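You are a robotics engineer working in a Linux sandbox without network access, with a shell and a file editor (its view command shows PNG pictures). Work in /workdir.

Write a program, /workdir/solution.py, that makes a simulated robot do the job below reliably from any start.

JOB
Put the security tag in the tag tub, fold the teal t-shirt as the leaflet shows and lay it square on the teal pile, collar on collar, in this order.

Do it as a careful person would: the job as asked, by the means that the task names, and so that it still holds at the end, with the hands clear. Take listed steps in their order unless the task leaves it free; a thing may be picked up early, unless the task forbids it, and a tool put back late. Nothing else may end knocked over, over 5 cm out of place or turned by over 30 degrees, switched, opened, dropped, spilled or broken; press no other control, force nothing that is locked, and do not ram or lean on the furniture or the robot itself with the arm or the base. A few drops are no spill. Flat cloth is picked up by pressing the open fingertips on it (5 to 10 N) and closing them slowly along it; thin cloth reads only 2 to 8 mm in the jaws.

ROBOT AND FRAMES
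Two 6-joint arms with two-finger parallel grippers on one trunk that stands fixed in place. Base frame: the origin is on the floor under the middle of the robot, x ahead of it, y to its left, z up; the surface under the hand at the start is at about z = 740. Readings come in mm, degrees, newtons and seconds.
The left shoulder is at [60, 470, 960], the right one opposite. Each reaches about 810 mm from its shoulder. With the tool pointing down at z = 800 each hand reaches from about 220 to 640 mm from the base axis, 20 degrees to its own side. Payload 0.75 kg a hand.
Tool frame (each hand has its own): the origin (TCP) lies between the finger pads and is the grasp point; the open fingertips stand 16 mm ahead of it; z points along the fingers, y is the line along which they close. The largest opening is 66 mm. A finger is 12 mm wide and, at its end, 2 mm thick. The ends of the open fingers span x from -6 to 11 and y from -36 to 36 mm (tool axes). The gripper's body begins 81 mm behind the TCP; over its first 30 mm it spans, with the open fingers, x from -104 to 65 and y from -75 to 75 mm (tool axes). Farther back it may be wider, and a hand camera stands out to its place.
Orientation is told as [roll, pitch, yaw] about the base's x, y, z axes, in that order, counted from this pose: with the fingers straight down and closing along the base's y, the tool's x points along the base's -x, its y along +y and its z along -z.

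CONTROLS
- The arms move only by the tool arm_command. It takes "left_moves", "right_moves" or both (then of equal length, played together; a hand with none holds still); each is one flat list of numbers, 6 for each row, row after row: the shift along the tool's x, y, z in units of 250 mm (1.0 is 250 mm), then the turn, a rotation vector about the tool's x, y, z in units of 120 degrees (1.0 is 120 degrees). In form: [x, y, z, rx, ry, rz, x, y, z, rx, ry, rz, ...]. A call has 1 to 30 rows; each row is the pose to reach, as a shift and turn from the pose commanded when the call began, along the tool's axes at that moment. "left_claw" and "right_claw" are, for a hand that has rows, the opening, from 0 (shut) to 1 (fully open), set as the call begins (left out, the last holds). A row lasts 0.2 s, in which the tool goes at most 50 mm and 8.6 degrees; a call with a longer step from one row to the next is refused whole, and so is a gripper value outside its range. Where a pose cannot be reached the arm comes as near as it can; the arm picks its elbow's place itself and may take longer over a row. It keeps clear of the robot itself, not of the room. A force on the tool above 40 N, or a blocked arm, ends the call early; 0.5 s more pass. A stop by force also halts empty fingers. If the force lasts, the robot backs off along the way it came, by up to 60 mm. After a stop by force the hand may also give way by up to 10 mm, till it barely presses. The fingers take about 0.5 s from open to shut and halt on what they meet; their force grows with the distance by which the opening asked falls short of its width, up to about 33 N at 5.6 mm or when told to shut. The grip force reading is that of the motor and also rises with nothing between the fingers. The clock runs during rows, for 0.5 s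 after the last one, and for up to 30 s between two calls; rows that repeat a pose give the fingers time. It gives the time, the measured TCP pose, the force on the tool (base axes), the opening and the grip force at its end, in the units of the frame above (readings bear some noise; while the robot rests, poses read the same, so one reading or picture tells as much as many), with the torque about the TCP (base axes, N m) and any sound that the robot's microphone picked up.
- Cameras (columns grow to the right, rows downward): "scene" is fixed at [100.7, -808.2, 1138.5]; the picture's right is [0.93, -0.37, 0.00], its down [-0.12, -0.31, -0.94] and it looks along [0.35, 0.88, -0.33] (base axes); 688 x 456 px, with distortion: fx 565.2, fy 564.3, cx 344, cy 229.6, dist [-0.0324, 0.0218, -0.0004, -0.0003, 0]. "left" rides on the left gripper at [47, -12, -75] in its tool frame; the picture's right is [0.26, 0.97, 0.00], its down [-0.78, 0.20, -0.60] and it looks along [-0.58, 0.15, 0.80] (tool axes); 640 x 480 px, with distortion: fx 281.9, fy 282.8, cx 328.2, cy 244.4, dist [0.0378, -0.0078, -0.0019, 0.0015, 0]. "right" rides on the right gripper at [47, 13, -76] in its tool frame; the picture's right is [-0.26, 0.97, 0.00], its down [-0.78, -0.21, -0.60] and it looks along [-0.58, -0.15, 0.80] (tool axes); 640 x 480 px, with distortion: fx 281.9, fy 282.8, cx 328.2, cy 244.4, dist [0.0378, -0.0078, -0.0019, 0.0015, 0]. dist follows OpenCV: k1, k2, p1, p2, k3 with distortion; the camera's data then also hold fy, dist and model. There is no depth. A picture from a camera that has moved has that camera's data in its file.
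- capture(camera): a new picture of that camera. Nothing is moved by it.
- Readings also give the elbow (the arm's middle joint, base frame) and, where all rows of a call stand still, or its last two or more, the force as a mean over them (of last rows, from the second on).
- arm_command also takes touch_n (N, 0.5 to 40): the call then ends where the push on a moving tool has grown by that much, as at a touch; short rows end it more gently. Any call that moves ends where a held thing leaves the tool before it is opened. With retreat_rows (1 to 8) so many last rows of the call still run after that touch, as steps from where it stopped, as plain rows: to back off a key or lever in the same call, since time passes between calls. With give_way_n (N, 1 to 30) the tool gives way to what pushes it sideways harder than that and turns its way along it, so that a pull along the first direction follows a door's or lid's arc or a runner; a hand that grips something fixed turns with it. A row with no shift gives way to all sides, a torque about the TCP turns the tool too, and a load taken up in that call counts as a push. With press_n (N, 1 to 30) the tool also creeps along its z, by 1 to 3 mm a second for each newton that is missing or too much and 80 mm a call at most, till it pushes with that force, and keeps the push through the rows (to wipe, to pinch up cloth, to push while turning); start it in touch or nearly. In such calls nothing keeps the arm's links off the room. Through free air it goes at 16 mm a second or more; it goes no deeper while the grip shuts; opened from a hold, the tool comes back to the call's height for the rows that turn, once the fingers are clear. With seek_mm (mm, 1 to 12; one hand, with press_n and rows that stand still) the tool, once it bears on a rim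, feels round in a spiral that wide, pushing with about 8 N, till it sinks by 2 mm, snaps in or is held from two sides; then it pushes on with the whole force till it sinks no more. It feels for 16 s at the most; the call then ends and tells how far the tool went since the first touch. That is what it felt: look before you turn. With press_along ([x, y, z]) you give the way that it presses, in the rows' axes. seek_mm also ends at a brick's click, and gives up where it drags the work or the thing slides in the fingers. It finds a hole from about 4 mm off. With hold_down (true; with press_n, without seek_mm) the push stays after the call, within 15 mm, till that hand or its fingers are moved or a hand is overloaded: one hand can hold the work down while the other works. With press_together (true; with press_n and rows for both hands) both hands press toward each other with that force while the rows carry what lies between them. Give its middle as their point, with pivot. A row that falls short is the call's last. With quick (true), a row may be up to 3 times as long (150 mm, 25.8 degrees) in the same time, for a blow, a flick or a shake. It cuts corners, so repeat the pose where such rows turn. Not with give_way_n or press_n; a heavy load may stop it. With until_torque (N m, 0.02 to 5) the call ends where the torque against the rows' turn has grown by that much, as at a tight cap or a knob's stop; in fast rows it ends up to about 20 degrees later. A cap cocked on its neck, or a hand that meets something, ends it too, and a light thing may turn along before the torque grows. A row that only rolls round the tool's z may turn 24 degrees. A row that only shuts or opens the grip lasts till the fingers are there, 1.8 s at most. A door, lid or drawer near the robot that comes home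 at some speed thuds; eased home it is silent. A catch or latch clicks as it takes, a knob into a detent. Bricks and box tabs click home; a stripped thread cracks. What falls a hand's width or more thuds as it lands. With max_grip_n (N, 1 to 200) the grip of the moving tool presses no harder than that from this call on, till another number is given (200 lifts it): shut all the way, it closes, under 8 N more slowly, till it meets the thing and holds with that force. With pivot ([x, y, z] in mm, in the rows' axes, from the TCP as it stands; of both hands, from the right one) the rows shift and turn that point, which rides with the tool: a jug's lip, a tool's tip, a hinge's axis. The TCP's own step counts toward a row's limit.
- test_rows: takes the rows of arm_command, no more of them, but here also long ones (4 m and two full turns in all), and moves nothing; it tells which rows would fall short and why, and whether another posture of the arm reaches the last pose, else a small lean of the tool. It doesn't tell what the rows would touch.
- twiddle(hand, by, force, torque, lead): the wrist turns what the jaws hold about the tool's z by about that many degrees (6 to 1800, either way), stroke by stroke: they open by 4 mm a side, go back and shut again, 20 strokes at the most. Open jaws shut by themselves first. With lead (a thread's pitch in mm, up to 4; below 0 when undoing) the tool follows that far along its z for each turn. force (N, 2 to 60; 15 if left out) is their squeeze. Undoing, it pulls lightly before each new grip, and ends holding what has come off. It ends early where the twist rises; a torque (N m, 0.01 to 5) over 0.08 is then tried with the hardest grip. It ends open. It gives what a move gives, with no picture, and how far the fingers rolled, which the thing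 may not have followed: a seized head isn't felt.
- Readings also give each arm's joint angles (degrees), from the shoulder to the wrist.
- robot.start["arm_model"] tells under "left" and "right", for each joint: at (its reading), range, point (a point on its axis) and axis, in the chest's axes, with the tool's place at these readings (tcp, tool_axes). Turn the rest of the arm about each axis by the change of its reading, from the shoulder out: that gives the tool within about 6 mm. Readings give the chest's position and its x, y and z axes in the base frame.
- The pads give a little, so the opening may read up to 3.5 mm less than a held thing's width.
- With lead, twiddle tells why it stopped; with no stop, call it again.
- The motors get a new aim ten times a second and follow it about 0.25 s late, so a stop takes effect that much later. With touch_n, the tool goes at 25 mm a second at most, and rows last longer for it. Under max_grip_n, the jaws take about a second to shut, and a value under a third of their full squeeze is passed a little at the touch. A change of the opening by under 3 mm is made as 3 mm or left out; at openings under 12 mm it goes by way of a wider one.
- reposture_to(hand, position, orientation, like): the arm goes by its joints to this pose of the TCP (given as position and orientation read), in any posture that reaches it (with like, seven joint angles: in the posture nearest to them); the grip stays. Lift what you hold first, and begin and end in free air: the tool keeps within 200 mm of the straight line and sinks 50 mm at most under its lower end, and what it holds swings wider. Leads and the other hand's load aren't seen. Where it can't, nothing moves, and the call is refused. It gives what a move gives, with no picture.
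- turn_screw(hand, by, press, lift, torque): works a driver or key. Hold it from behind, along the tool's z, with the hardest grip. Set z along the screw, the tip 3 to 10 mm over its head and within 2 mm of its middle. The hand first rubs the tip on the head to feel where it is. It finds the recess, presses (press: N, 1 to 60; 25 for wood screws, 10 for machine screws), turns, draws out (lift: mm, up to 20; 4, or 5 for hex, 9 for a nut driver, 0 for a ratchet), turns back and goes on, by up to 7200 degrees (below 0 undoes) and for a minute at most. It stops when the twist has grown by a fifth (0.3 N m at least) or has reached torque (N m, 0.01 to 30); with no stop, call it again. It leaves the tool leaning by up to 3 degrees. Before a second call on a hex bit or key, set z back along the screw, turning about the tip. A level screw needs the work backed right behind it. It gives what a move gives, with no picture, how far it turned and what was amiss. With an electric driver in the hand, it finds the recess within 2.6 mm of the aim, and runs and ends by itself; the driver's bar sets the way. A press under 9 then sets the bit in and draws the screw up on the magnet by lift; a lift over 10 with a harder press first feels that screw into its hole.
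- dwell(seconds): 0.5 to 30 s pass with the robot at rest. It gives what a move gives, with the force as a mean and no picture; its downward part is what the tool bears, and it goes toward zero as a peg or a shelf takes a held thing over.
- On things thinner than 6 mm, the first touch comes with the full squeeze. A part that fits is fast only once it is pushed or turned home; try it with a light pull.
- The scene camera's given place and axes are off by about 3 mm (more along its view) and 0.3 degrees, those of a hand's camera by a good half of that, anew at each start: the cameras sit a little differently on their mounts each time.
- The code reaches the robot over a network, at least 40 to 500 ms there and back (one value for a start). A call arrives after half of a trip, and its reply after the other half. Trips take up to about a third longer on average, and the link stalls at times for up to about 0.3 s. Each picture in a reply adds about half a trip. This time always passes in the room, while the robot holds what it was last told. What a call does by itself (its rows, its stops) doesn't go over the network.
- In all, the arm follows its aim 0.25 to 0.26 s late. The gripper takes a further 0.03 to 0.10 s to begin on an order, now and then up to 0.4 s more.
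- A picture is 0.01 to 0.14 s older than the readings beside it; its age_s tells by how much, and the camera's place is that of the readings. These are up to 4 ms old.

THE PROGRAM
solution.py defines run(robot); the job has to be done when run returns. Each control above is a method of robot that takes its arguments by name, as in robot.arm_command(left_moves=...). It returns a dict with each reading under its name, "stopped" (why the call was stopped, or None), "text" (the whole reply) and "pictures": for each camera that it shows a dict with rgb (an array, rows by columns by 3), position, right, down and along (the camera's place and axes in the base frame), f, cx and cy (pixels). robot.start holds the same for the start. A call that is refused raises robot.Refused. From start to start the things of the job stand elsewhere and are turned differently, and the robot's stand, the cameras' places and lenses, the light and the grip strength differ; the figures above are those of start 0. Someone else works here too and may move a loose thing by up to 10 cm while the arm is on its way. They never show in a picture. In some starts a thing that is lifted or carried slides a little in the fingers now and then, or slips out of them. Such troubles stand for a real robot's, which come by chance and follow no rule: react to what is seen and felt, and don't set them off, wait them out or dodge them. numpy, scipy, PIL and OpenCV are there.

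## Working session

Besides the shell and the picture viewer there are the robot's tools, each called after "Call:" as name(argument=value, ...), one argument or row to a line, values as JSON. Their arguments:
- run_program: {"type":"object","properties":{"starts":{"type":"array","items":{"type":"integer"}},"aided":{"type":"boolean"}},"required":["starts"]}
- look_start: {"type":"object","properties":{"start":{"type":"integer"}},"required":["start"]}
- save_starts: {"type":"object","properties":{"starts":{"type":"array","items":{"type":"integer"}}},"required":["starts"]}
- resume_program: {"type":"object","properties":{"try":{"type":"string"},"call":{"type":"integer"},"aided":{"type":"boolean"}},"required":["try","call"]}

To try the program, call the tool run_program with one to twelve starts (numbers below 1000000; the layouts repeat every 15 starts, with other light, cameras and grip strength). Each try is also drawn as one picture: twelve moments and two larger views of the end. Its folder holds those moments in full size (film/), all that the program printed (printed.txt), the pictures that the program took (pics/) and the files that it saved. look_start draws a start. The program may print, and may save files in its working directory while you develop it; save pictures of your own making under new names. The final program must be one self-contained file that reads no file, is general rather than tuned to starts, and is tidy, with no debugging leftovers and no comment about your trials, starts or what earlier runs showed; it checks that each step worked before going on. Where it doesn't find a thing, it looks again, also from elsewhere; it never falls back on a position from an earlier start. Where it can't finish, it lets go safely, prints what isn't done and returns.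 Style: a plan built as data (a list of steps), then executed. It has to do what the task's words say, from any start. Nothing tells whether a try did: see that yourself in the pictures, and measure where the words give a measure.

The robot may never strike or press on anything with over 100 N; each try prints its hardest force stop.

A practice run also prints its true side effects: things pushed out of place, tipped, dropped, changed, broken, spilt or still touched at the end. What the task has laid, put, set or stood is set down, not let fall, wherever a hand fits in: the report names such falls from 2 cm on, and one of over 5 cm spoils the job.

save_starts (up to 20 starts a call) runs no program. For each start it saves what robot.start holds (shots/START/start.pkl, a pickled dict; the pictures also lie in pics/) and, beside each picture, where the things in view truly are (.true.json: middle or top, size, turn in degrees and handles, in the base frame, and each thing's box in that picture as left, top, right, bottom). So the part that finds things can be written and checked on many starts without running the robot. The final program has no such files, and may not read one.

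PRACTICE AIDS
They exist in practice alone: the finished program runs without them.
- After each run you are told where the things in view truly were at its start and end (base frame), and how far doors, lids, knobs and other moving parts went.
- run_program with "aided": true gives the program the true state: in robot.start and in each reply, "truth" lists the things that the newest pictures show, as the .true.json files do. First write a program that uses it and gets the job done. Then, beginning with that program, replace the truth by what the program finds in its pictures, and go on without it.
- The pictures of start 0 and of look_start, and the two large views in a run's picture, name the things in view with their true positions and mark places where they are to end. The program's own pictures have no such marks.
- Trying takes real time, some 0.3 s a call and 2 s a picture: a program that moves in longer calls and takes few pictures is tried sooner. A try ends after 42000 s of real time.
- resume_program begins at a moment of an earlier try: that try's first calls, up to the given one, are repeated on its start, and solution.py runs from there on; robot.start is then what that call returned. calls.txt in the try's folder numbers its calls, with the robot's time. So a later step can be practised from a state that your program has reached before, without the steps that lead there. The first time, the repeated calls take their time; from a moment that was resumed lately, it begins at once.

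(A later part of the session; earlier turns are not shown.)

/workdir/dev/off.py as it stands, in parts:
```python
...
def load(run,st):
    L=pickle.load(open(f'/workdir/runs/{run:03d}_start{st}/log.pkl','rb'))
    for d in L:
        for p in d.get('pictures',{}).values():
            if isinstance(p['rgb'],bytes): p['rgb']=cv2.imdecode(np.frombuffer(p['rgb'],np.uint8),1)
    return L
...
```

```bash
cd /workdir/dev && cat x1.py x2.py
```

```text
FINE = np.stack(np.meshgrid(np.arange(140, 780, 2.0), np.arange(-640, 700, 2.0)), -1)

def silhouette(cell, views, z):
    """The shirt's outline on the table, as points."""
    points = np.dstack([FINE, np.full(FINE.shape[:2], z)]); votes = 0
    for view in views:
        eye = view.frame()[0]; pile = cell.pile.points()
        shadow = eye[:2] + (pile[:, :2] - eye[:2]) * ((eye[2] - z) / (eye[2] - pile[:, 2:]))
        clear = 1 - footprint((shadow - FINE[0, 0]) * 2, 24, 0, FINE.shape[:2], True)
        votes = votes + view.sample("teal", points) * clear - view.sample("table", points)
    cells = cv2.morphologyEx((cv2.GaussianBlur(votes, (0, 0), 1.0) > 0.3).astype(np.uint8), cv2.MORPH_CLOSE, np.ones((5, 5)))
    contour = max(cv2.findContours(cells, cv2.RETR_EXTERNAL, cv2.CHAIN_APPROX_NONE)[0], key=cv2.contourArea)
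    out = FINE[0, 0] + 2.0 * contour[:, 0]
    LOG[-1]['contour'] = out
    return out

def own(points, pose):
    return (np.asarray(points)[..., :2] - pose[:2]) @ about_z(pose[2])[:2, :2]

def farthest(points, direction):
    reach = points @ heading(direction)
    return points[reach > reach.max() - 2].mean(axis=0)

def border(points, direction, low, high):
    """How far the points reach toward a bearing, within a band across it."""
    along, across = own(points, [0, 0, direction]).T
    steps = np.arange(low, high, 4.0)
    return np.median([along[np.abs(across - s) <= 2].max() for s in steps if (np.abs(across - s) <= 2).any()])

def box(points, turn):
    """Middle, turn, length and width of a roughly oblong outline."""
    for _ in range(3):
        p = own(points, [0, 0, turn]); low, high = np.percentile(p, [3, 97], axis=0); mid = (low + high) / 2; half = (high - low) / 2; p = p - mid
        ends = [(border(p, 90, -b, -a), -border(p, -90, a, b)) for a, b in (np.array([-.8, -.3]) * half[0], np.array([.2, .7]) * half[0])]
        centre = np.mean(ends, axis=1); front, back = border(p, 0, -.7 * half[1], .7 * half[1]), -border(p, 180, -.7 * half[1], .7 * half[1])
        middle = placed(mid + [(front + back) / 2, centre.mean()], [0, 0, turn])
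        turn = turn + np.degrees(np.arctan2(centre[1] - centre[0], half[0]))
    return np.r_[middle, turn], front - back, -np.diff(ends, axis=1).ravel()

def view_shirt(cell, name, x, ys, z=745):
    views = cell.look_from({'left': way((x, ys[0]), 1090, 0), 'right': way((x, ys[1]), 1090, 0)})
    cell.look('scene'); tag('ov ' + name)
    return silhouette(cell, views, z)

def firm(arm, point):
    """The waypoint that presses the fingertips on the spot with about 10 N."""
    return raised(point, -np.clip(2 + (np.linalg.norm(point[:2] - arm.shoulder[:2]) - 300) / 35, 3, 12))

def press_on(cell, spots, opening):
    H = cell.hands
    H.follow({s: [raised(p, 65), raised(p, 20)] for s, p in spots.items()}, opening=opening); H.settle(spots)
    aims = {s: firm(cell.arms[s], p) for s, p in spots.items()}
    H.go(aims, step=12)
    short = {s: spots[s][2] - cell.arms[s].waypoint(H.reading)[2] for s in spots}; note('   short', short)
    if max(short.values()) > 3:
        for s in spots: cell.arms[s].trim[2] -= np.clip(short[s], 0, 5)
        H.go(aims, step=12)

def grasp(cell, grips, opening, lift=22):
    H = cell.hands
    press_on(cell, grips, opening); cell.look(*grips); tag('before')
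    H.stay(grips, opening=0)
    H.go({s: raised(g, lift) for s, g in grips.items()}, step=20)
    return min(H.width(s) for s in grips) > 0.8

def drag(cell, spots, start, goal, z, axis=90, opening=66):
    H = cell.hands
    def at(pose, near): return {s: level_grip(cell.arms[s], placed(p, pose), z, pose[2] + axis, near.get(s)) for s, p in spots.items()}
    mid = at((start + goal) / 2, {}); near = {s: p[3] for s, p in mid.items()}
    press_on(cell, at(start, near), opening)
    path = [at(start + t * (goal - start), near) for t in np.linspace(0, 1, 7)[1:]]
    H.follow({s: [firm(cell.arms[s], p[s]) for p in path] for s in spots}, step=16)
    H.go({s: raised(p, 70) for s, p in path[-1].items()}, step=25)

def stroke(cell, ways, z, length=48, opening=20):
    H = cell.hands
    H.stay(ways, opening=opening)
    at = lambda s, d, zz: np.r_[H.aim(s)[:2] + d * heading(ways[s]), zz, H.aim(s)[3:]]
    H.follow({s: [at(s, 14, z[s]), at(s, length, z[s]), at(s, length + 5, z[s] + 70)] for s in ways}, step=15)

def swing(start, crease, end, shares, rise=.85):
    r = np.linalg.norm(end[:2] - crease[:2])
    return [np.r_[crease[:2] + (end[:2] - crease[:2]) * -np.cos(np.pi * t), max(745 + rise * r * np.sin(np.pi * t), end[2] * (t > .5)), start[3:] + t * (end[3:] - start[3:])] for t in shares] + [end]

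def straddle(arm, edge, inward, opening, z, near_yaw, outside=7):
    return level_grip(arm, edge[:2] + (opening / 2 - outside) * heading(inward), z, inward, near_yaw)

def gable(start, end, rise=.92):
    """Waypoints that fold cloth over while it hangs straight down from the fingers."""
    r = np.linalg.norm(end[:2] - start[:2]) / 2
    return [np.r_[(start + t * (end - start))[:2], max(744 + rise * r * h, end[2] * (t > .5) + 3), (start + t * (end - start))[3:]] for t, h in ((.12, .3), (.44, .95), (.56, 1), (.9, .28))] + [end]

def reach(p, axis, sign, low, high):
    band = p[(p[:, 1 - axis] > low) & (p[:, 1 - axis] < high), axis] * sign
    return np.median(band[band > band.max() - 8])

def piles():
    for d in LOG[::-1]:
        t = [(*t['centre'], t['yaw'] + 90, t['tilt']) for t in d.get('truth', []) if 'folded' in t['name']]
        if t: return np.array(sorted(t, key=lambda t: t[2]))

def arc(start, goal, share):
    """A pose on the arc that leads from one pose to another."""
    turn = goal[2] - start[2]
    chord = about_z((share - 1) * turn / 2)[:2, :2] @ (goal - start)[:2]
    return np.r_[start[:2] + chord * share * np.sinc(share * turn / 360) / np.sinc(turn / 360), start[2] + share * turn]

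def pushing_point(start, goal):
    """Where on its side the pile is to be pushed to go along an arc, in its own frame."""
    chord = (goal - start)[:2]
    along = heading(bearing(chord) - (start[2] + goal[2]) / 2)
    side = -97 * np.sign(along[1])
    return np.array([(7000 * np.radians(goal[2] - start[2]) / np.linalg.norm(chord) + side * along[0]) / along[1], side])

def meeting_place(cell, views):
    points = np.dstack([MAP, np.full(MAP.shape[:2], TABLE)])
    free = sum(view.sample("table", points) for view in views) + footprint(cell.pile.points(), 30, solid=True) + footprint(cell.shirt.points(), 20, solid=True) > 0
    free = cv2.morphologyEx(free.astype(np.uint8), cv2.MORPH_CLOSE, np.ones((5, 5))) * (footprint(cell.tub.points(), solid=True) == 0)
    room = cv2.distanceTransform(free.astype(np.uint8), cv2.DIST_L2, 5) * CELL
    rim = np.vstack([np.linspace((x, -94), (x, 94), 9) for x in (-115, 115)])
    def worth(goal):
        swept = np.array([placed(rim, arc(cell.pile.pose, goal, share)) for share in np.linspace(0.1, 1, 19)])
        gap = pick(room, (swept - MAP_CORNER) / CELL).min()
        return min(gap, 35) - 0.2 * abs(goal[0] - 440) - 0.3 * abs(goal[2] - 20) - max(0, abs(pushing_point(cell.pile.pose, goal)[0]) - 50), gap
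    goal = max((np.array([x, -90.0, turn]) for x in range(420, 510, 10) for turn in range(0, 41, 5)), key=worth)
    note('   meet', goal, worth(goal), pushing_point(cell.pile.pose, goal))
    return goal

def pusher(arm, pose, spot, lean, gap=0, up=0):
    back = np.sign(spot[1]); toward = pose[2] - 90 * back
    point = arm.leaning(way(placed(spot + [0, back * gap], pose), 750 + up, toward), toward, lean) if arm.side == 'left' else way(placed(spot + [0, back * gap], pose), 750 + up, toward, lean * heading(toward))
    point = arm.within_reach(point, toward if arm.side == 'left' else pose[2])
    return raised(point, 36 * abs(np.sin(np.radians(point[4:] @ heading(pose[2])))))

def push(cell, side, start, goal, lean):
    H = cell.hands; arm = cell.arms[side]; spot = pushing_point(start, goal) - [12, 0]
    H.go({side: pusher(arm, start, spot, lean, 30, 150)}, opening=66); H.go({side: pusher(arm, start, spot, lean, 30, 25)}); H.settle([side])
    H.follow({side: [pusher(arm, start, spot, lean, 18)] + [pusher(arm, arc(start, goal, share), spot, lean) for share in np.linspace(0, 1, 9)]}, step=16)
    cell.look('scene'); tag('pushed'); note(piles(), goal, spot)
    H.follow({side: [pusher(arm, goal, spot, lean, 25, 4), pusher(arm, goal, spot, lean, 40, 150)]})

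def draw_aside(cell, start, goal):
    H = cell.hands; L = cell.arms['left']
    at = lambda pose: level_grip(L, placed((45, 0), pose), 750, pose[2] + 90, pose[2] - 90)
    H.go({'left': raised(at(start), 120)})
    press_on(cell, {'left': at(start)}, 66)
    H.follow({'left': [firm(L, at(arc(start, goal, share))) for share in np.linspace(0, 1, 7)[1:]]}, step=16)
    H.go({'left': raised(at(goal), 90)}, step=25)

def look_at_pile(cell, views, pose):
    cell.pile = Shape('teal', PILE, pose)
    fit([cell.pile], views, limits=(40, 30, 20, 12, 8, 5)); note('   pile', cell.pile.pose, cell.pile.support, piles())

def packet_box(cell, views, turn):
    pts = silhouette(cell, views, 752); P, length, widths = box(pts, turn); p = own(pts, P)
    tips = np.mean([reach(p, 0, 1, *band) for band in ((-70, -35), (35, 70))]); back = border(p, 180, -60, 60)
    P[:2] = placed(((tips - back) / 2, 0), P); note('   packet', P, tips + back, widths)
    return P, tips + back, widths

def bring_together(cell, turn):
    H = cell.hands
    views = cell.look_from({'left': way((280, 130), 1090, 0), 'right': way((280, -200), 1090, 0)}) + cell.look('scene'); tag('ov packet')
    P, length, widths = packet_box(cell, views[:2], turn)
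    views += cell.look_from({'left': way((400, 250), 1000, -40), 'right': way((400, -330), 1100, 80)})
    look_at_pile(cell, views, cell.pile.pose); home = cell.pile.pose.copy()
    cell.shirt = Shape('teal', rounded_box(length, 190, 20, [(745, 0)]), P)
    meet = meeting_place(cell, views + cell.views)
    goal = np.array([432, 168, 27.])
    draw_aside(cell, P, goal)
    H.go({'left': way((330, 250), 1000, 0)})
    push(cell, 'right', home, meet, 15)
    views = cell.look_from({'left': way((300, 130), 1090, 0), 'right': way((330, -130), 1090, 20)}) + cell.look('scene'); tag('ov met')
    look_at_pile(cell, views, meet)
    return home, packet_box(cell, views[:2], goal[2])

def carry(cell, P, length, widths, inset=22, opening=50, tilt=15, stop=-82):
    H = cell.hands; pile = cell.pile.pose; half = widths[0] / 2 - inset; hang = length - .66 * opening + 8
    def at(pose, s, z, ahead):
        return {side: cell.arms[side].within_reach(way(placed((s, sign * half), pose), z, pose[2] - 90, ahead * heading(pose[2]) + inward * heading(pose[2] - 90 * sign)))
                for side, sign, inward in (('left', 1, 13 if pose is P else 26), ('right', -1, 21 if pose is P else 9))}
    def route_of(*pts): return {h: [p[h] for p in pts] for h in SIDES}
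    edge = -length / 2; top = 802 + hang + 35
    grips = at(P, edge - 7 + opening / 2, 745 + opening / 2 * np.sin(np.radians(tilt)), tilt)
    H.go({h: raised(g, 150) for h, g in grips.items()})
    if not grasp(cell, grips, opening, 20): raise Trouble('packet')
    H.follow(route_of(at(P, edge + 50, 810, tilt), at(P, edge + length - 85, 740 + length - 50, tilt), at(P, edge + length - 80, top, tilt)), step=22, eased=True)
    cell.look('scene', 'left'); tag('packet up')
    H.follow(route_of(at(pile, 122, top, tilt)), step=20, eased=True); H.settle(SIDES); H.stay(SIDES, 4); cell.look('scene', 'right'); tag('over pile')
    H.follow(route_of(at(pile, 122, 802 + hang + 12, tilt), at(pile, 92, 802 + hang - 15, tilt), at(pile, stop + 50, 802 + 80, 15), at(pile, stop, 802 + 24, 15)), step=16, eased=True)
    cell.look('scene', 'right'); tag('on pile')
    H.stay(SIDES, opening=40)
    H.follow(route_of(at(pile, stop - 30, 826, 15), at(pile, stop - 55, 830, 15), at(pile, stop - 55, 920, 10)), step=18)
    cell.look_from({'left': way((330, 110), 1090, -20), 'right': way(placed((-110, 0), pile), 1090, pile[2])}); cell.look('scene'); tag('ov laid')

def put_back(cell, home):
    H = cell.hands; meet = cell.pile.pose.copy(); spot = pushing_point(meet, home) - [12, 0]
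    half = [p for p in (arc(meet, home, share) for share in np.linspace(0, 1, 41)) if np.linalg.norm(placed(spot, p) - cell.arms['left'].shoulder[:2]) < 700][-1]
    H.go({'right': way((400, -400), 1050, 0)})
    push(cell, 'left', meet, half, 35)
    H.go({'left': way((350, 250), 1000, -40)})
    push(cell, 'right', half, home, 24)
    H.go({'right': way(placed((-90, 0), home), 1090, home[2])}, opening=66); cell.look('right', 'scene'); tag('ov end'); note(piles(), home)
    H.go({'right': way(placed((-20, 230), home), 880, home[2] - 80)}); cell.look('right'); tag('side')
```

```bash
cd /workdir/dev && cat x3.py e13.py
```

```text
def spread(cell, sv=128, tension=0, dz=6):
    H = cell.hands; L, R = cell.arms['left'], cell.arms['right']; so, co, ci, side = 36, 36, -100, 4
    Q = np.array([385., -45, -47])
    drag(cell, {'right': (-50, -100), 'left': (-10, 125)}, cell.shirt.pose.copy(), Q, 745, 0)
    views = cell.look_from({'left': way((290, 300), 1000, 0), 'right': way((440, -70), 1000, 45)}); tag('ov drag')
    shirt = Shape('teal', RUMPLED, Q, False); fit([shirt], views, limits=(40, 30, 20, 12, 8, 5)); P = shirt.pose
    top = Shape('teal', RUMPLED[14:], P, False); fit([top], views, limits=(12, 8, 5)); low = Shape('teal', RUMPLED[1:8], P, False); fit([low], views, limits=(15, 12, 8, 5))
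    su = 109 - (sv - 52) * 41 / 99
    grips = {'right': straddle(R, placed((su, sv), top.pose), top.pose[2] + 195, so, 742, 60), 'left': straddle(L, placed(np.array([-248, 213]) + side * heading(-34), low.pose), min(low.pose[2] + ci, -140), co, 742, 125, 5)}
    if not grasp(cell, grips, {'right': so, 'left': co}): raise Trouble('first')
    ur, vr = su - (so - 7) * .97, sv - (so - 7) * .26; ul, vl = -335 + 28, 150
    ys = -14 - ur; dy = ur - ul + tension; hang = 740 + 248 + vr; up = vl - vr; yl = -88; yr = 20; cturn = yl - grips['left'][3]
    def both(x, z): return {'right': way((x, ys), z, yr), 'left': way((x, ys + dy), z + up, yl)}
    def route_of(*pts): return {h: [p[h] for p in pts] for h in SIDES}
    H.follow(route_of({'right': way((480, -40), 870, 45), 'left': way((390, 270), 890, yl - cturn * .6)}, {'right': way((480, -55), 1000, 25), 'left': way((460, 285), 1040, yl - cturn * .2)}, both(500, hang + 25)), step=35)
    H.follow(route_of(both(626, hang + 18)), step=14, eased=True)
    H.settle(SIDES); H.stay(SIDES, 5); cell.look('scene'); tag('hang')
    H.follow(route_of(both(622, hang + 8), both(594, hang - 15), both(550, hang - 86), both(485, hang - 116), both(386, 890), both(284, 782)), step=25, eased=True)
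    cell.look('scene', 'left', 'right'); tag('laid')
    H.follow({'right': [way((268, ys), 768, yr), way((264, ys), 759, yr), way((264, ys), 759, yr)], 'left': [way((277, ys + dy), 800, yl), way((287, ys + dy), 778, yl), way((305, ys + dy - 3), 753 + dz, yl)]}, step=15)
    cell.look('scene'); tag('near down')
    stroke(cell, {'left': 10, 'right': -70}, {'left': 748 + dz, 'right': 750 + dz}, 44)
    return np.array([335., -14, -90.])

def far_fold(cell, P, kind, turn, dz=5):
    H = cell.hands; L, R = cell.arms['left'], cell.arms['right']
    views = cell.look_from({'left': way((270, 270), 1090, 0), 'right': way((270, -55), 1090, 0)}); cell.look('scene'); tag('ov half')
    shirt = Shape('teal', COLLAR[1:] + OPEN_SIDE + [(-335, 40, 742)], P, False); fit([shirt], views, limits=(45, 30, 20, 12, 8, 5)); P = shirt.pose.copy(); p = own(silhouette(cell, views, 745), P)
    near = [reach(p, 1, -1, a, b) for a, b in ((20, 70), (-140, -90), (-315, -265))]
    tip, corner = farthest(p, 85), farthest(p, 135); note('   half', P, shirt.support, 'near', np.array(near), 'tip', tip, 'corner', corner)
    edge = np.array([corner[0] + 20, reach(p, 1, 1, corner[0] + 10, corner[0] + 40)]); inward = 235 if kind == 'tip' else 215; tip = tip + (8 if kind == 'tip' else 26) * heading(-59)
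    grips = {'right': straddle(R, placed(tip, P), P[2] + inward, 40, 742, 55), 'left': straddle(L, placed(edge, P), P[2] - 90, 40, 742, -90)}
    if not grasp(cell, grips, 40, 15): raise Trouble('far side')
    P[:2] += 20 * heading(P[2] + 85); routes = {}; far = np.clip(187 - near[0], 82, 102), np.clip(180 - near[2], 75, 105)
    for h, (u, v), turn in (('right', tip + 33 * heading(inward), turn), ('left', edge - [0, 33], 0)):
        vc = np.interp(u, [-290, 45], far[::-1]); slope = (far[0] - far[1]) / 335
        routes[h] = gable(grips[h], way(placed((u + 2 * (v - vc) * slope, 2 * vc - v + 10), P), 757 + dz, grips[h][3] + turn))
    H.follow({h: r[:3] for h, r in routes.items()}, step=20); cell.look('scene'); tag('far up')
    H.follow({h: r[3:] for h, r in routes.items()}, step=20); cell.look('scene'); tag('far down')
    stroke(cell, {'left': P[2] - 90, 'right': P[2] - (55 if kind == 'tip' else 45)}, {'left': 751 + dz, 'right': 754 + dz}, 42)
    return P

def halve(cell, P, v, opening, height):
    H = cell.hands; L, R = cell.arms['left'], cell.arms['right']
    pts = view_shirt(cell, 'strip', 280, (270, -55), 748)
    P, length, widths = box(pts, P[2]); p = own(pts, P); d = heading(P[2]); hold = opening - 7
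    sides = np.array([reach(p, 1, s, 130, 180) for s in (1, -1)]); mid = (sides[0] - sides[1]) / 2; v = v + (sides.sum() - 186) / 2
    tops = [reach(p, 0, 1, mid + s * v - 6, mid + s * v + 6) for s in (1, -1)]; note('   strip', P, length, widths, sides, np.array(tops))
    grips = {h: way(placed((top + 7 - opening / 2, mid + s * v), P), 745, P[2] + yaw, (lean, 0)) for h, s, top, yaw, lean in (('right', 1, tops[0], 90, -15), ('left', -1, tops[1], -90, -7))}
    H.go({'left': way((grips['left'][0], 90), 950, -180), 'right': way((grips['right'][0], -170), 950, 0)})
    if not grasp(cell, grips, opening, 15): raise Trouble('shoulders')
    def at(s, h): return {k: arm_along(cell.arms[k], g + np.r_[s * d, 740 + h - g[2], 0, 0, 0]) for k, g in grips.items()}
    def route_of(*pts): return {h: [p[h] for p in pts] for h in SIDES}
    H.follow(route_of(at(45, 90), at(75, height - 60), at(80, height), at(68, 200)), step=22, eased=True)
    cell.look('scene', 'right', 'left'); tag('chest up')
    hem = np.mean([c[:2] for c in shirt_truth()['own_corners'][:2]], axis=0); s = (hem - (grips['left'] + grips['right'])[:2] / 2) @ d; note('   hem at', s)
    s = float(np.clip(s, -210, -60)) + hold - 50
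    H.follow(route_of(at(s + 165, 185), at(s + 70, 95)), step=18, eased=True); cell.look('scene', 'right'); tag('chest half')
    H.follow(route_of(at(s + 22, 50), at(s, 28)), step=16); cell.look('scene', 'right'); tag('chest down')
    stroke(cell, {h: P[2] + 180 for h in SIDES}, {h: 764 for h in SIDES}, hold + 14, 22)
    H.go({'left': H.aim('left') + [10, 170, 90, 0, 0, 0], 'right': way((440, -120), 940, 0, (-14, 0))})
    return P[2] + 180

def arm_along(arm, point):
    return arm.within_reach(point, -90 if arm.side == 'left' else 90)

VARS={0:(('tip',70),(76,44,300),(22,50,15)),1:(('tip',50),(76,44,300),(22,50,15)),2:(('tip',50),(70,44,300),(22,40,15)),3:(('tip',30),(76,44,300),(22,60,15)),
      4:(('tip',70),(70,44,300),(30,50,15)),5:(('tip',70),(76,48,300),(30,50,5)),6:(('tip',30),(76,44,300),(22,50,25)),7:(('tip',50),(70,44,300),(15,50,15)),
      8:(('tip',90),(76,44,300),(22,40,25)),9:(('tip',90),(70,44,300),(30,60,15)),10:(('tip',50),(76,48,300),(15,40,15)),13:(('tip',70),(76,44,300),(22,50,15))}
def run(robot):
    robot = Spy(robot); cell = Cell(robot); H = robot.hands = cell.hands
    try:
        k = layout(robot); sleeve, shoulders, grip = VARS[k]; note('VAR', k, VARS[k])
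        survey(cell); note('   pile', cell.pile.pose)
        try: move_tag(cell)
        except (Trouble, AttributeError) as e: note('TROUBLE', e); H.go({h: raised(H.aim(h), 100) for h in SIDES}, opening=66)
        P = spread(cell)
        P = far_fold(cell, P, *sleeve)
        turn = halve(cell, P, *shoulders)
        home, packet = bring_together(cell, turn)
        carry(cell, *packet, *grip)
        put_back(cell, home)
    except Trouble as e: note('TROUBLE', e)
    except robot.Refused as e: note('REFUSED', e)
    finally: robot.save()
```

```bash
cd /workdir/dev && cat s4.py s8.py s6.py && python3 - <<'E'
import pickle,glob
L=pickle.load(open('/workdir/runs/014_start0/log.pkl','rb'))
for d in L[::-1]:
    if d.get('truth'):
        for t in d['truth']: print(t)
        break
print([t for t in L[0]['truth'] if 'own_corners' in t])
E
ls /workdir/runs/014_start0; cat /workdir/runs/014_start0/printed.txt | tail -20
```

```text
from off import *
# run, "tag:cam:x:y:z:r,..." starts ; centre 'p' = pile
run=int(sys.argv[1]); specs=[s.split(':') for s in sys.argv[2].split(',')]; cols=int(sys.argv[3]); ims=[]
for st in map(int,sys.argv[4:]):
    L,arms,V=calibrated(run,st)
    T=[t for d in L for t in d.get('truth',[]) if 'folded' in t['name']]
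    for name,cam,*c in specs:
        name=name.replace('_',' '); t=tagged(L,V,name.rstrip('0123456789')); i=int(name[len(name.rstrip('0123456789')):] or 0)
        vs=[v for v in t[i] if v.cam==cam] if len(t)>i else []
        if not vs: ims.append(np.zeros((240,320,3),np.uint8)); continue
        if not c: im=cv2.resize(vs[0].rgb[:,:,::-1] if cam=='scene' else vs[0].rgb[::-1,::-1,::-1],(320,240),interpolation=cv2.INTER_AREA)
        elif c[0]=='p': im=crop(vs[0],[*T[0]['centre'][:2],float(c[1])],float(c[2]),320,240)
        else: im=crop(vs[0],[float(x) for x in c[:3]],float(c[3]),320,240)
        ims.append(label(im,f'{st} {name}'))
grid(ims,cols)
from off import *
# final views in the frame of the pile's top packet
run=int(sys.argv[1]); name=sys.argv[2].replace('_',' '); cams=sys.argv[3].split(','); ims=[]
for st in map(int,sys.argv[5:]):
    L,arms,V=calibrated(run,st); F={}; P=None
    for d in L:
        for t in d.get('truth',[]):
            if 'folded' in t['name']: F[round((t['centre'][2]-750)/21)]=t
            if 'own_corners' in t: T=t
        if name in d.get('tags',[]): P=np.array([*F[2]['centre'][:2],F[2]['yaw']+90]); C=S.own(np.array(T['corners']+[T['neck']],float),P)
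    if P is None: continue
    for cam in cams:
        v=[v for v in tagged(L,V,name)[-1] if v.cam==cam][0]; v.masks['rgb']=v.rgb[:,:,::-1].copy()
        X,Y=np.meshgrid(np.arange(160,-160,-1.),np.arange(150,-150,-1.),indexing='ij')
        im=np.ascontiguousarray(v.sample('rgb',S.placed(np.dstack([X,Y,np.full_like(X,815)]),P)).astype(np.uint8))
        cv2.rectangle(im,(150-94,160-114),(150+94,160+114),(0,0,255),1); cv2.rectangle(im,(150-111,160-131),(150+111,160+131),(0,200,255),1)
        for c in C: cv2.circle(im,(int(150-c[1]),int(160-c[0])),2,(255,0,255),-1)
        ims.append(label(im,f'{st} {cam}'))
grid(ims,int(sys.argv[4]))
from off import *
run=int(sys.argv[1])
for st in map(int,sys.argv[3:]):
    L=pickle.load(open(f'/workdir/runs/{run:03d}_start{st}/log.pkl','rb')); F={}; T=None
    for d in L:
        for t in d.get('truth',[]):
            if 'folded' in t['name']: F[round((t['centre'][2]-750)/21)]=t
            if 'own_corners' in t: T=t
        for n in d.get('tags',[]):
            if n in sys.argv[2].replace('_',' ').split(','):
                f=F[2]; P=np.array([*f['centre'][:2],f['yaw']+90]); o=lambda p:str(S.own(np.array(p,float),P).round().astype(int))
                print(st,n.ljust(8),'mid',o(T['centre']),'neck',o(T['neck']),'corners',' '.join(o(c) for c in T['corners']),'own',' '.join(o(c) for c in T['own_corners']),'top',T['top_z']-802)
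{'name': 'security tag', 'centre': [373.0, -288.0, 755.0], 'size': [60.0, 25.0, 23.0], 'yaw': 170.0, 'tilt': 0, 'foot_top_z': [744.0, 767.0]}
{'name': 'tag tub', 'top': [371.0, -288.0, 744.0], 'size': [124.0, 74.0], 'yaw': -61.0}
{'name': 'teal t-shirt', 'centre': [619.0, -311.0, 812.0], 'corners': [[745.0, -386.0, 777.0], [682.0, -174.0, 815.0], [490.0, -258.0, 812.0], [548.0, -430.0, 817.0]], 'top_z': 836.0, 'own_corners': [[660.0, -248.0, 813.0], [694.0, -317.0, 810.0], [694.0, -300.0, 803.0], [692.0, -278.0, 803.0]], 'lies_open': 0.32, 'neck': [732.0, -280.0, 795.0]}
{'name': 'folded teal t-shirt', 'centre': [609.0, -300.0, 792.0], 'size': [189.0, 229.0, 21.0], 'yaw': -64.0, 'tilt': 0, 'foot_top_z': [782.0, 802.0]}
{'name': 'tag tub', 'centre': [371.0, -288.0, 760.0], 'size': [130.0, 80.0, 40.0], 'yaw': -61.0, 'tilt': 0, 'foot_top_z': [740.0, 780.0]}
{'name': 'folded teal t-shirt', 'centre': [614.0, -303.0, 771.0], 'size': [189.0, 229.0, 21.0], 'yaw': -62.0, 'tilt': 0, 'foot_top_z': [758.0, 783.0]}
{'name': 'folded teal t-shirt', 'centre': [610.0, -306.0, 750.0], 'size': [189.0, 229.0, 21.0], 'yaw': -64.0, 'tilt': 0, 'foot_top_z': [738.0, 762.0]}
{'name': 'folding leaflet', 'centre': [851.0, 96.0, 873.0], 'size': [420.0, 193.0, 265.0], 'yaw': -87.0, 'tilt': 0, 'foot_top_z': [740.0, 1005.0]}
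[{'name': 'teal t-shirt', 'centre': [501.0, 142.0, 744.0], 'corners': [[690.0, 96.0, 742.0], [532.0, 388.0, 742.0], [276.0, 265.0, 751.0], [609.0, -124.0, 743.0]], 'top_z': 758.0, 'own_corners': [[294.0, 305.0, 745.0], [593.0, 162.0, 747.0], [618.0, -115.0, 743.0], [543.0, 382.0, 741.0]], 'lies_open': 0.75, 'neck': [666.0, 147.0, 742.0]}]
calls.txt
film
film.png
log.pkl
notes.txt
pics
printed.txt
solution.py
```

```bash
cd /workdir/dev && python3 s8.py 014 ov_laid right 4 0 1 2 3 4 5 6 9 10 13 2>&1 | tail -3; python3 s6.py 014 ov_laid 0 1 2 3 4 5 6 9 10 13
```

```text
0 ov laid  mid [  5 -13] neck [119 -38] corners [  83 -139] [122  80] [-86  93] [-113  -89] own [69 23] [ 68 -53] [ 76 -38] [ 84 -18] top 34.0
1 ov laid  mid [ -4 -11] neck [115 -20] corners [  89 -137] [ 98 101] [-101   98] [-116  -98] own [70 28] [ 68 -70] [ 72 -24] [70  7] top 34.0
2 ov laid  mid [  1 -11] neck [114 -13] corners [ 100 -126] [103  94] [-98  94] [ -94 -100] own [69 14] [  80 -107] [ 73 -42] [ 37 -24] top 37.0
3 ov laid  mid [-19 -12] neck [ 90 -17] corners [  76 -116] [83 89] [-99  85] [-114  -85] own [53  0] [ 53 -77] [ 45 -13] [ 45 -24] top 37.0
4 ov laid  mid [ -8 -14] neck [111  -6] corners [ 106 -108] [ 94 102] [-101   87] [-114  -88] own [64  8] [ 54 -63] [  12 -100] [26  7] top 35.0
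5 ov laid  mid [-8 -9] neck [111  -1] corners [  97 -113] [ 87 107] [-108   86] [-111  -95] own [63 -8] [ 62 -74] [ 65 -25] [76  3] top 32.0
6 ov laid  mid [-2 -9] neck [110 -13] corners [ 105 -107] [104  96] [-100   75] [-98 -98] own [67 15] [ 75 -83] [ 43 -94] [34 33] top 37.0
9 ov laid  mid [-14 -13] neck [ 95 -16] corners [  86 -119] [79 99] [-107   92] [-117 -103] own [ 60 -10] [ 57 -76] [ 40 -56] [ 37 -14] top 34.0
10 ov laid  mid [  2 -17] neck [118 -13] corners [ 107 -116] [102  99] [-90  88] [-106  -96] own [78 20] [ 66 -74] [  53 -111] [47 31] top 35.0
13 ov laid  mid [ -5 -11] neck [100 -21] corners [  88 -116] [97 84] [-95  93] [-109  -87] own [68  3] [ 79 -82] [ 18 -83] [23 22] top 36.0
```

View /workdir/dev/z.png

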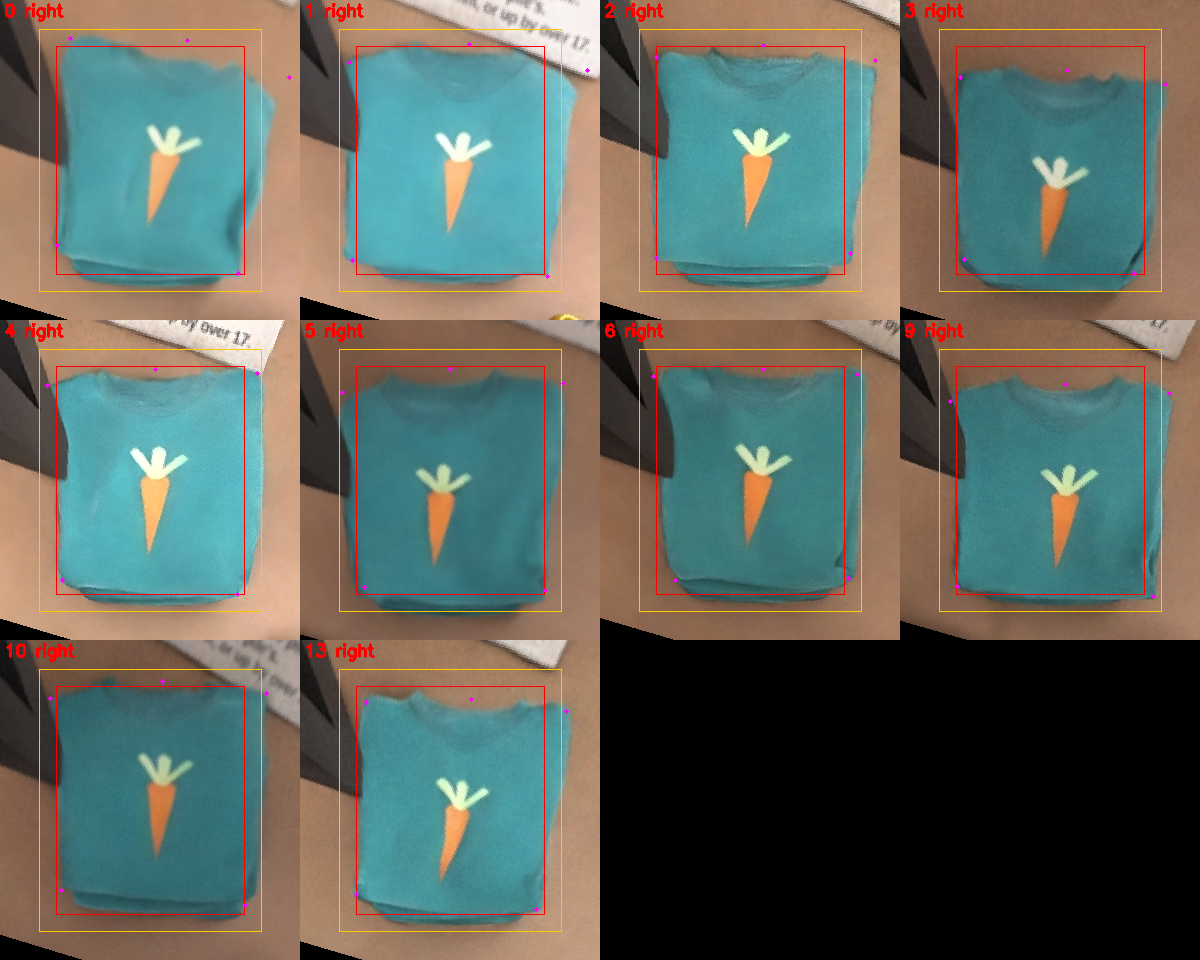

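```bash
cd /workdir/runs && for s in 0 1 2 3 4 5 6 7 8 9 10 13; do echo "== $s"; grep -E "VAR|half \[|strip|hem at|packet \[|TROUBLE" 014_start$s/notes.txt | grep -v '####'; done; cat /workdir/dev/off.py /workdir/dev/s7.py
```

```text
== 0
VAR 0 (('tip', 70), (76, 44, 300), (22, 50, 15))
   half [334.2  -9.  -94.2] 142 near [90.6 92.4 94.4] tip [ -5.7 251.8] corner [-328.4  162. ]
   strip [359.  113.2 -95.2] 424.152975086172 [184.  187.9] [95.8 96.7] [208.9 204.4]
   hem at -114.01313424126364
   packet [351.9 -15.6  87.7] 229.96002897448744 [181.8 184.3]
   packet [432.1 151.7  30.3] 230.54439224687337 [182.4 183.5]
== 1
VAR 1 (('tip', 50), (76, 44, 300), (22, 50, 15))
   half [342.2 -13.3 -93.4] 123 near [96.  96.3 91.7] tip [ -4.3 249.6] corner [-327.2  161.7]
   strip [364.5 109.4 -95.4] 418.77881781967113 [190.4 191.7] [96.5 94.4] [210.9 201.5]
   hem at -117.82033051179499
   packet [343.2   9.8  78.7] 230.24032678037088 [185.9 194.5]
   packet [425.3 163.8  22.3] 227.01547034183193 [205.  196.2]
== 2
VAR 2 (('tip', 50), (70, 44, 300), (22, 40, 15))
   half [342.4  -9.5 -87.5] 108 near [100.2  88.9  71.1] tip [ -0.8 249. ] corner [-330.4  161.1]
   strip [340.4 103.4 -97.2] 421.90413699328104 [181.1 174.4] [84.5 86.4] [217.4 210.4]
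   hem at -121.25966143046062
   packet [326.3 -37.2  87.2] 210.96644624413668 [165.3 188.5]
   packet [432.5 163.3  21.1] 219.2756693361371 [200.7 187.7]
== 3
VAR 3 (('tip', 30), (76, 44, 300), (22, 60, 15))
   half [333.3 -17.3 -94.9] 145 near [90.7 97.1 98.5] tip [ -4.9 250.8] corner [-331.7  160. ]
   strip [354.6 103.6 -95.1] 422.22418886894127 [183.5 183.6] [92.5 90.9] [211.7 205. ]
   hem at -117.53084306102039
   packet [342.9 -25.8  80.4] 217.58294387546556 [182. 182.]
   packet [426.2 159.9  27.9] 216.33451490031308 [185.6 184.7]
== 4
VAR 4 (('tip', 70), (70, 44, 300), (30, 50, 15))
   half [353.6 -11.  -95. ] 125 near [100.7 106.7 113.4] tip [-10.1 251.8] corner [-329.5  155.3]
   strip [368.  111.8 -94.8] 420.7079418721225 [192.7 190.7] [95.  95.5] [216.6 202.5]
   hem at -102.3847982568893
   packet [351.8 -24.6  85.1] 225.75791825887936 [200.2 185. ]
   packet [430.2 158.8  22.9] 223.50756310341248 [198.  202.5]
== 5
VAR 5 (('tip', 70), (76, 48, 300), (30, 50, 5))
   half [335.5  -8.  -92.8] 144 near [87.9 89.7 93.4] tip [ -6.3 250.1] corner [-328.7  159.1]
   strip [360.  108.1 -92.8] 426.8565856401392 [179.1 186.6] [94.8 95.2] [208.6 208.2]
   hem at -97.97626176141524
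   packet [361.7 -32.9  92.5] 226.64107425734892 [194.8 190.7]
   packet [429.7 157.3  25.5] 228.30245912494166 [197.1 195.7]
== 6
VAR 6 (('tip', 30), (76, 44, 300), (22, 50, 25))
   half [336.8  -5.7 -90.2] 118 near [92.6 87.2 79.9] tip [ -7.6 250.8] corner [-326.3  164.5]
   strip [354.3 121.1 -94.9] 418.30835400185197 [183.  175.1] [88.6 86.5] [217.9 206.1]
   hem at -107.36974989847229
   packet [340.1   9.7  80.7] 225.74357396999474 [174.9 191.8]
   packet [431.3 164.5  25.3] 224.48963685033888 [190.8 192.8]
== 7
VAR 7 (('tip', 50), (70, 44, 300), (15, 50, 15))
   half [340.2  -8.1 -95.7] 137 near [ 97.5  98.1 103.5] tip [ -4.  250.2] corner [-330.5  158.2]
   strip [355.3 114.6 -96.2] 421.2993742239952 [173.5 178. ] [91.5 91.7] [216.5 205.2]
   hem at -123.84521291989078
   packet [339.  -26.5  90. ] 215.00044759183888 [198. 198.]
   packet [431.1 158.3  23. ] 219.03134451156086 [212.7 192.4]
TROUBLE packet
== 8
VAR 8 (('tip', 90), (76, 44, 300), (22, 40, 25))
   half [341.8  -6.2 -93.5] 141 near [93.4 98.9 98.5] tip [ -3.4 249.8] corner [-328.1  159.8]
   strip [362.6 114.4 -93.9] 421.83209482735367 [187.1 186.5] [93.6 92.5] [213.7 203. ]
   hem at -97.03244909026965
   packet [366.1 -36.1  89.2] 220.04138348354203 [158.4 181.7]
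   packet [430.  155.1  28.5] 216.52304889400853 [171.2 187.2]
TROUBLE packet
== 9
VAR 9 (('tip', 90), (70, 44, 300), (30, 60, 15))
   half [348.6  -4.3 -92.4] 131 near [104.7 102.8  91.2] tip [-23.7 243.6] corner [-329.4  152.1]
   strip [360.6 117.1 -94.3] 424.50760335699056 [183.5 185.2] [92.1 92.3] [222.5 205. ]
   hem at -92.23047841061027
   packet [351.6 -34.1  84.1] 227.7284408036827 [201.9 194.9]
   packet [431.7 153.4  26.6] 224.2775981077882 [203.  201.2]
== 10
VAR 10 (('tip', 50), (76, 48, 300), (15, 40, 15))
   half [342.7  -8.  -91.4] 108 near [95.6 99.5 96. ] tip [ -7.1 252.7] corner [-329.3  164.7]
   strip [354.4 118.5 -92.6] 417.02270768494066 [188.9 188.3] [95.7 93.4] [213.2 202.1]
   hem at -97.45000583632591
   packet [342.3 -32.5  84.1] 206.35169438752428 [191.9 190.4]
   packet [433.6 161.4  29.4] 215.22415312733162 [195.6 192.7]
== 13
VAR 13 (('tip', 70), (76, 44, 300), (22, 50, 15))
   half [343.8  -9.9 -87.3] 122 near [99.9 89.9 79.6] tip [ -4.2 248.3] corner [-329.9  161.2]
   strip [352.4 115.3 -92. ] 419.9764572053431 [176.9 178.2] [92.6 87.9] [215.8 207.8]
   hem at -99.30373501858728
   packet [348.2 -41.   84.8] 216.33777368400143 [181.6 181.7]
   packet [433.8 153.6  27.8] 217.2196263832168 [187.3 183.4]
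import sys,pickle,glob,numpy as np,cv2,time,json
sys.path.insert(0,'/workdir'); import solution as S
np.set_printoptions(precision=1,suppress=True,linewidth=200)
def load(run,st):
    L=pickle.load(open(f'/workdir/runs/{run:03d}_start{st}/log.pkl','rb'))
    for d in L:
        for p in d.get('pictures',{}).values():
            if isinstance(p['rgb'],bytes): p['rgb']=cv2.imdecode(np.frombuffer(p['rgb'],np.uint8),1)
    return L
def views(L,arms=None,mounts=None):
    arms=arms or {h:S.Arm(h,L[0]) for h in S.SIDES}; mounts=mounts or {c:np.zeros(6) for c in ('left','right','scene')}; V=[]
    for d in L:
        if 'left_position' in d: last=d
        for c,p in d.get('pictures',{}).items():
            v=S.View(p,mounts[c],arms.get(c),last); v.cam=c; v.rgb=p['rgb']; v.n=d.get('n',0); v.pic=p; V.append(v)
    return arms,mounts,V
def truth(st): return json.load(open(f'/workdir/shots/{st%15}/pics/000_scene.true.json'))['things']
def rigid(A,B):
    a,b=A-A.mean(0),B-B.mean(0); th=np.arctan2((a[:,0]*b[:,1]-a[:,1]*b[:,0]).sum(),(a*b).sum())
    R=np.array([[np.cos(th),-np.sin(th)],[np.sin(th),np.cos(th)]]); return np.r_[B.mean(0)-R@A.mean(0),np.degrees(th)]
def shirt_pose(T):
    t=[t for t in T if 'own_corners' in t][0]
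    return rigid(np.array([[26,26],[10,-251],[9,251],[96,1.]]),np.array(t['own_corners'][1:]+[t['neck']])[:,:2])
def draw(v,shapes,cols=('teal',),limit=8):
    im=v.rgb[:,:,::-1].copy(); pos,ax=v.frame()
    def px(P): return cv2.projectPoints(np.asarray(P,float).reshape(-1,3),np.zeros(3),np.zeros(3),v.matrix,v.distortion)[0][:,0]
    for c in cols:
        r,_=v.edges(c)
        if len(r):
            for q in px(np.c_[r,np.ones(len(r))]): cv2.circle(im,tuple(int(x) for x in q),1,(255,0,0),-1)
    for s in shapes:
        seen=(s.points()-pos)@ax; ok=(seen[:,2]>15)&(np.abs(seen[:,:2]).max(1)<1.6*seen[:,2])
        if ok.sum()<3: continue
        q=px(seen[ok]).astype(np.int32)
        cv2.polylines(im,[cv2.convexHull(q) if s.solid else q],True,(0,0,255),1)
    return im if v.cam=='scene' else im[::-1,::-1]
def sheet(ims,cols=4,W=400,f='/workdir/dev/z.png'):
    ims=[cv2.resize(np.ascontiguousarray(i),(W,W*3//4),interpolation=cv2.INTER_AREA) for i in ims]
    while len(ims)%cols: ims.append(ims[0]*0)
    cv2.imwrite(f,np.vstack([np.hstack(ims[i:i+cols]) for i in range(0,len(ims),cols)]))
def calibrated(run,st):
    L=load(run,st); arms,mounts,V=views(L)
    for d in L[::-1]:
        for h in S.SIDES:
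            if h+'_dbg' in d and not arms[h].offsets.any(): arms[h].offsets[:]=d[h+'_dbg']['offsets']
    return L,arms,V
def ortho(v,z=745,x0=150,x1=700,y0=-280,y1=380,s=.75):
    X,Y=np.meshgrid(np.arange(x1,x0,-1/s),np.arange(y1,y0,-1/s),indexing='ij')
    v.masks['rgb']=v.rgb[:,:,::-1].copy(); return v.sample('rgb',np.dstack([X,Y,np.full_like(X,z)])).astype(np.uint8)
def mosaic(vs,z=745,**k):
    ims=np.array([ortho(v,z,**k) for v in vs]); out=ims[0].copy()
    for im in ims[1:]:
        dark=(out.max(2)<75)&(im.max(2)>out.max(2)); out[dark]=im[dark]
    return out
def grid(ims,cols,f='/workdir/dev/z.png'):
    ims=list(ims)
    while len(ims)%cols: ims.append(ims[0]*0)
    cv2.imwrite(f,np.vstack([np.hstack(ims[i:i+cols]) for i in range(0,len(ims),cols)]))
def label(im,t): im=np.ascontiguousarray(im); cv2.putText(im,str(t),(4,16),0,0.55,(0,0,255),2); return im
def tagged(L,V,name):
    """views taken in the captures that end at a tag"""
    out=[]
    for i,d in enumerate(L):
        if name in d.get('tags',[]):
            ns=[]
            while L[i]['call']=='capture': ns.append(L[i]['n']); i-=1
            out.append([v for v in V if v.n in ns])
    return out
def crop(v,c,r,W=400,Hh=300):
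    pos,ax=v.frame(); c=(np.array(c,float)-pos)@ax; u=(c[:2]/c[2]*v.matrix[0,0]+v.matrix[:2,2]); q=int(r*v.matrix[0,0]/c[2])
    im=cv2.resize(cv2.getRectSubPix(v.rgb[:,:,::-1].copy(),(2*q,int(2*q*Hh/W)),tuple(u)),(W,Hh),interpolation=cv2.INTER_CUBIC)
    return im if v.cam=='scene' else np.ascontiguousarray(im[::-1,::-1])
def top(L,V,name,i=0,**k):
    t=tagged(L,V,name); k={**dict(x0=170,x1=720,y0=-320,y1=400,s=.55),**k}
    if len(t)<=i and i>=0 or not t: return np.zeros((len(np.arange(k['x1'],k['x0'],-1/k['s'])),len(np.arange(k['y1'],k['y0'],-1/k['s'])),3),np.uint8)
    return mosaic([v for v in t[i] if v.cam!='scene'],k.pop('z',745),**k)
from off import *
run=int(sys.argv[1]); ims=[]
for st in map(int,sys.argv[2:]):
    L,arms,V=calibrated(run,st)
    ims.append(label(cv2.resize(top(L,V,'ov met',x0=290,x1=590,y0=-10,y1=330,s=1,z=755),(272,240)),st))
    t=tagged(L,V,'before')[-1]
    for v in sorted(t,key=lambda v:v.cam): ims.append(label(cv2.resize(v.rgb[::-1,::-1,::-1][:300,120:520],(320,240),interpolation=cv2.INTER_AREA),v.cam))
grid(ims,6)
```

```bash
cd /workdir/dev && python3 s4.py 014 ov_half:left:360:130:745:300,ov_strip:left:360:130:745:260,ov_strip:right:360:-20:745:160,ov_packet:left:340:60:745:160 4 0 1 2 4 6
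```

```text
(no output)
```

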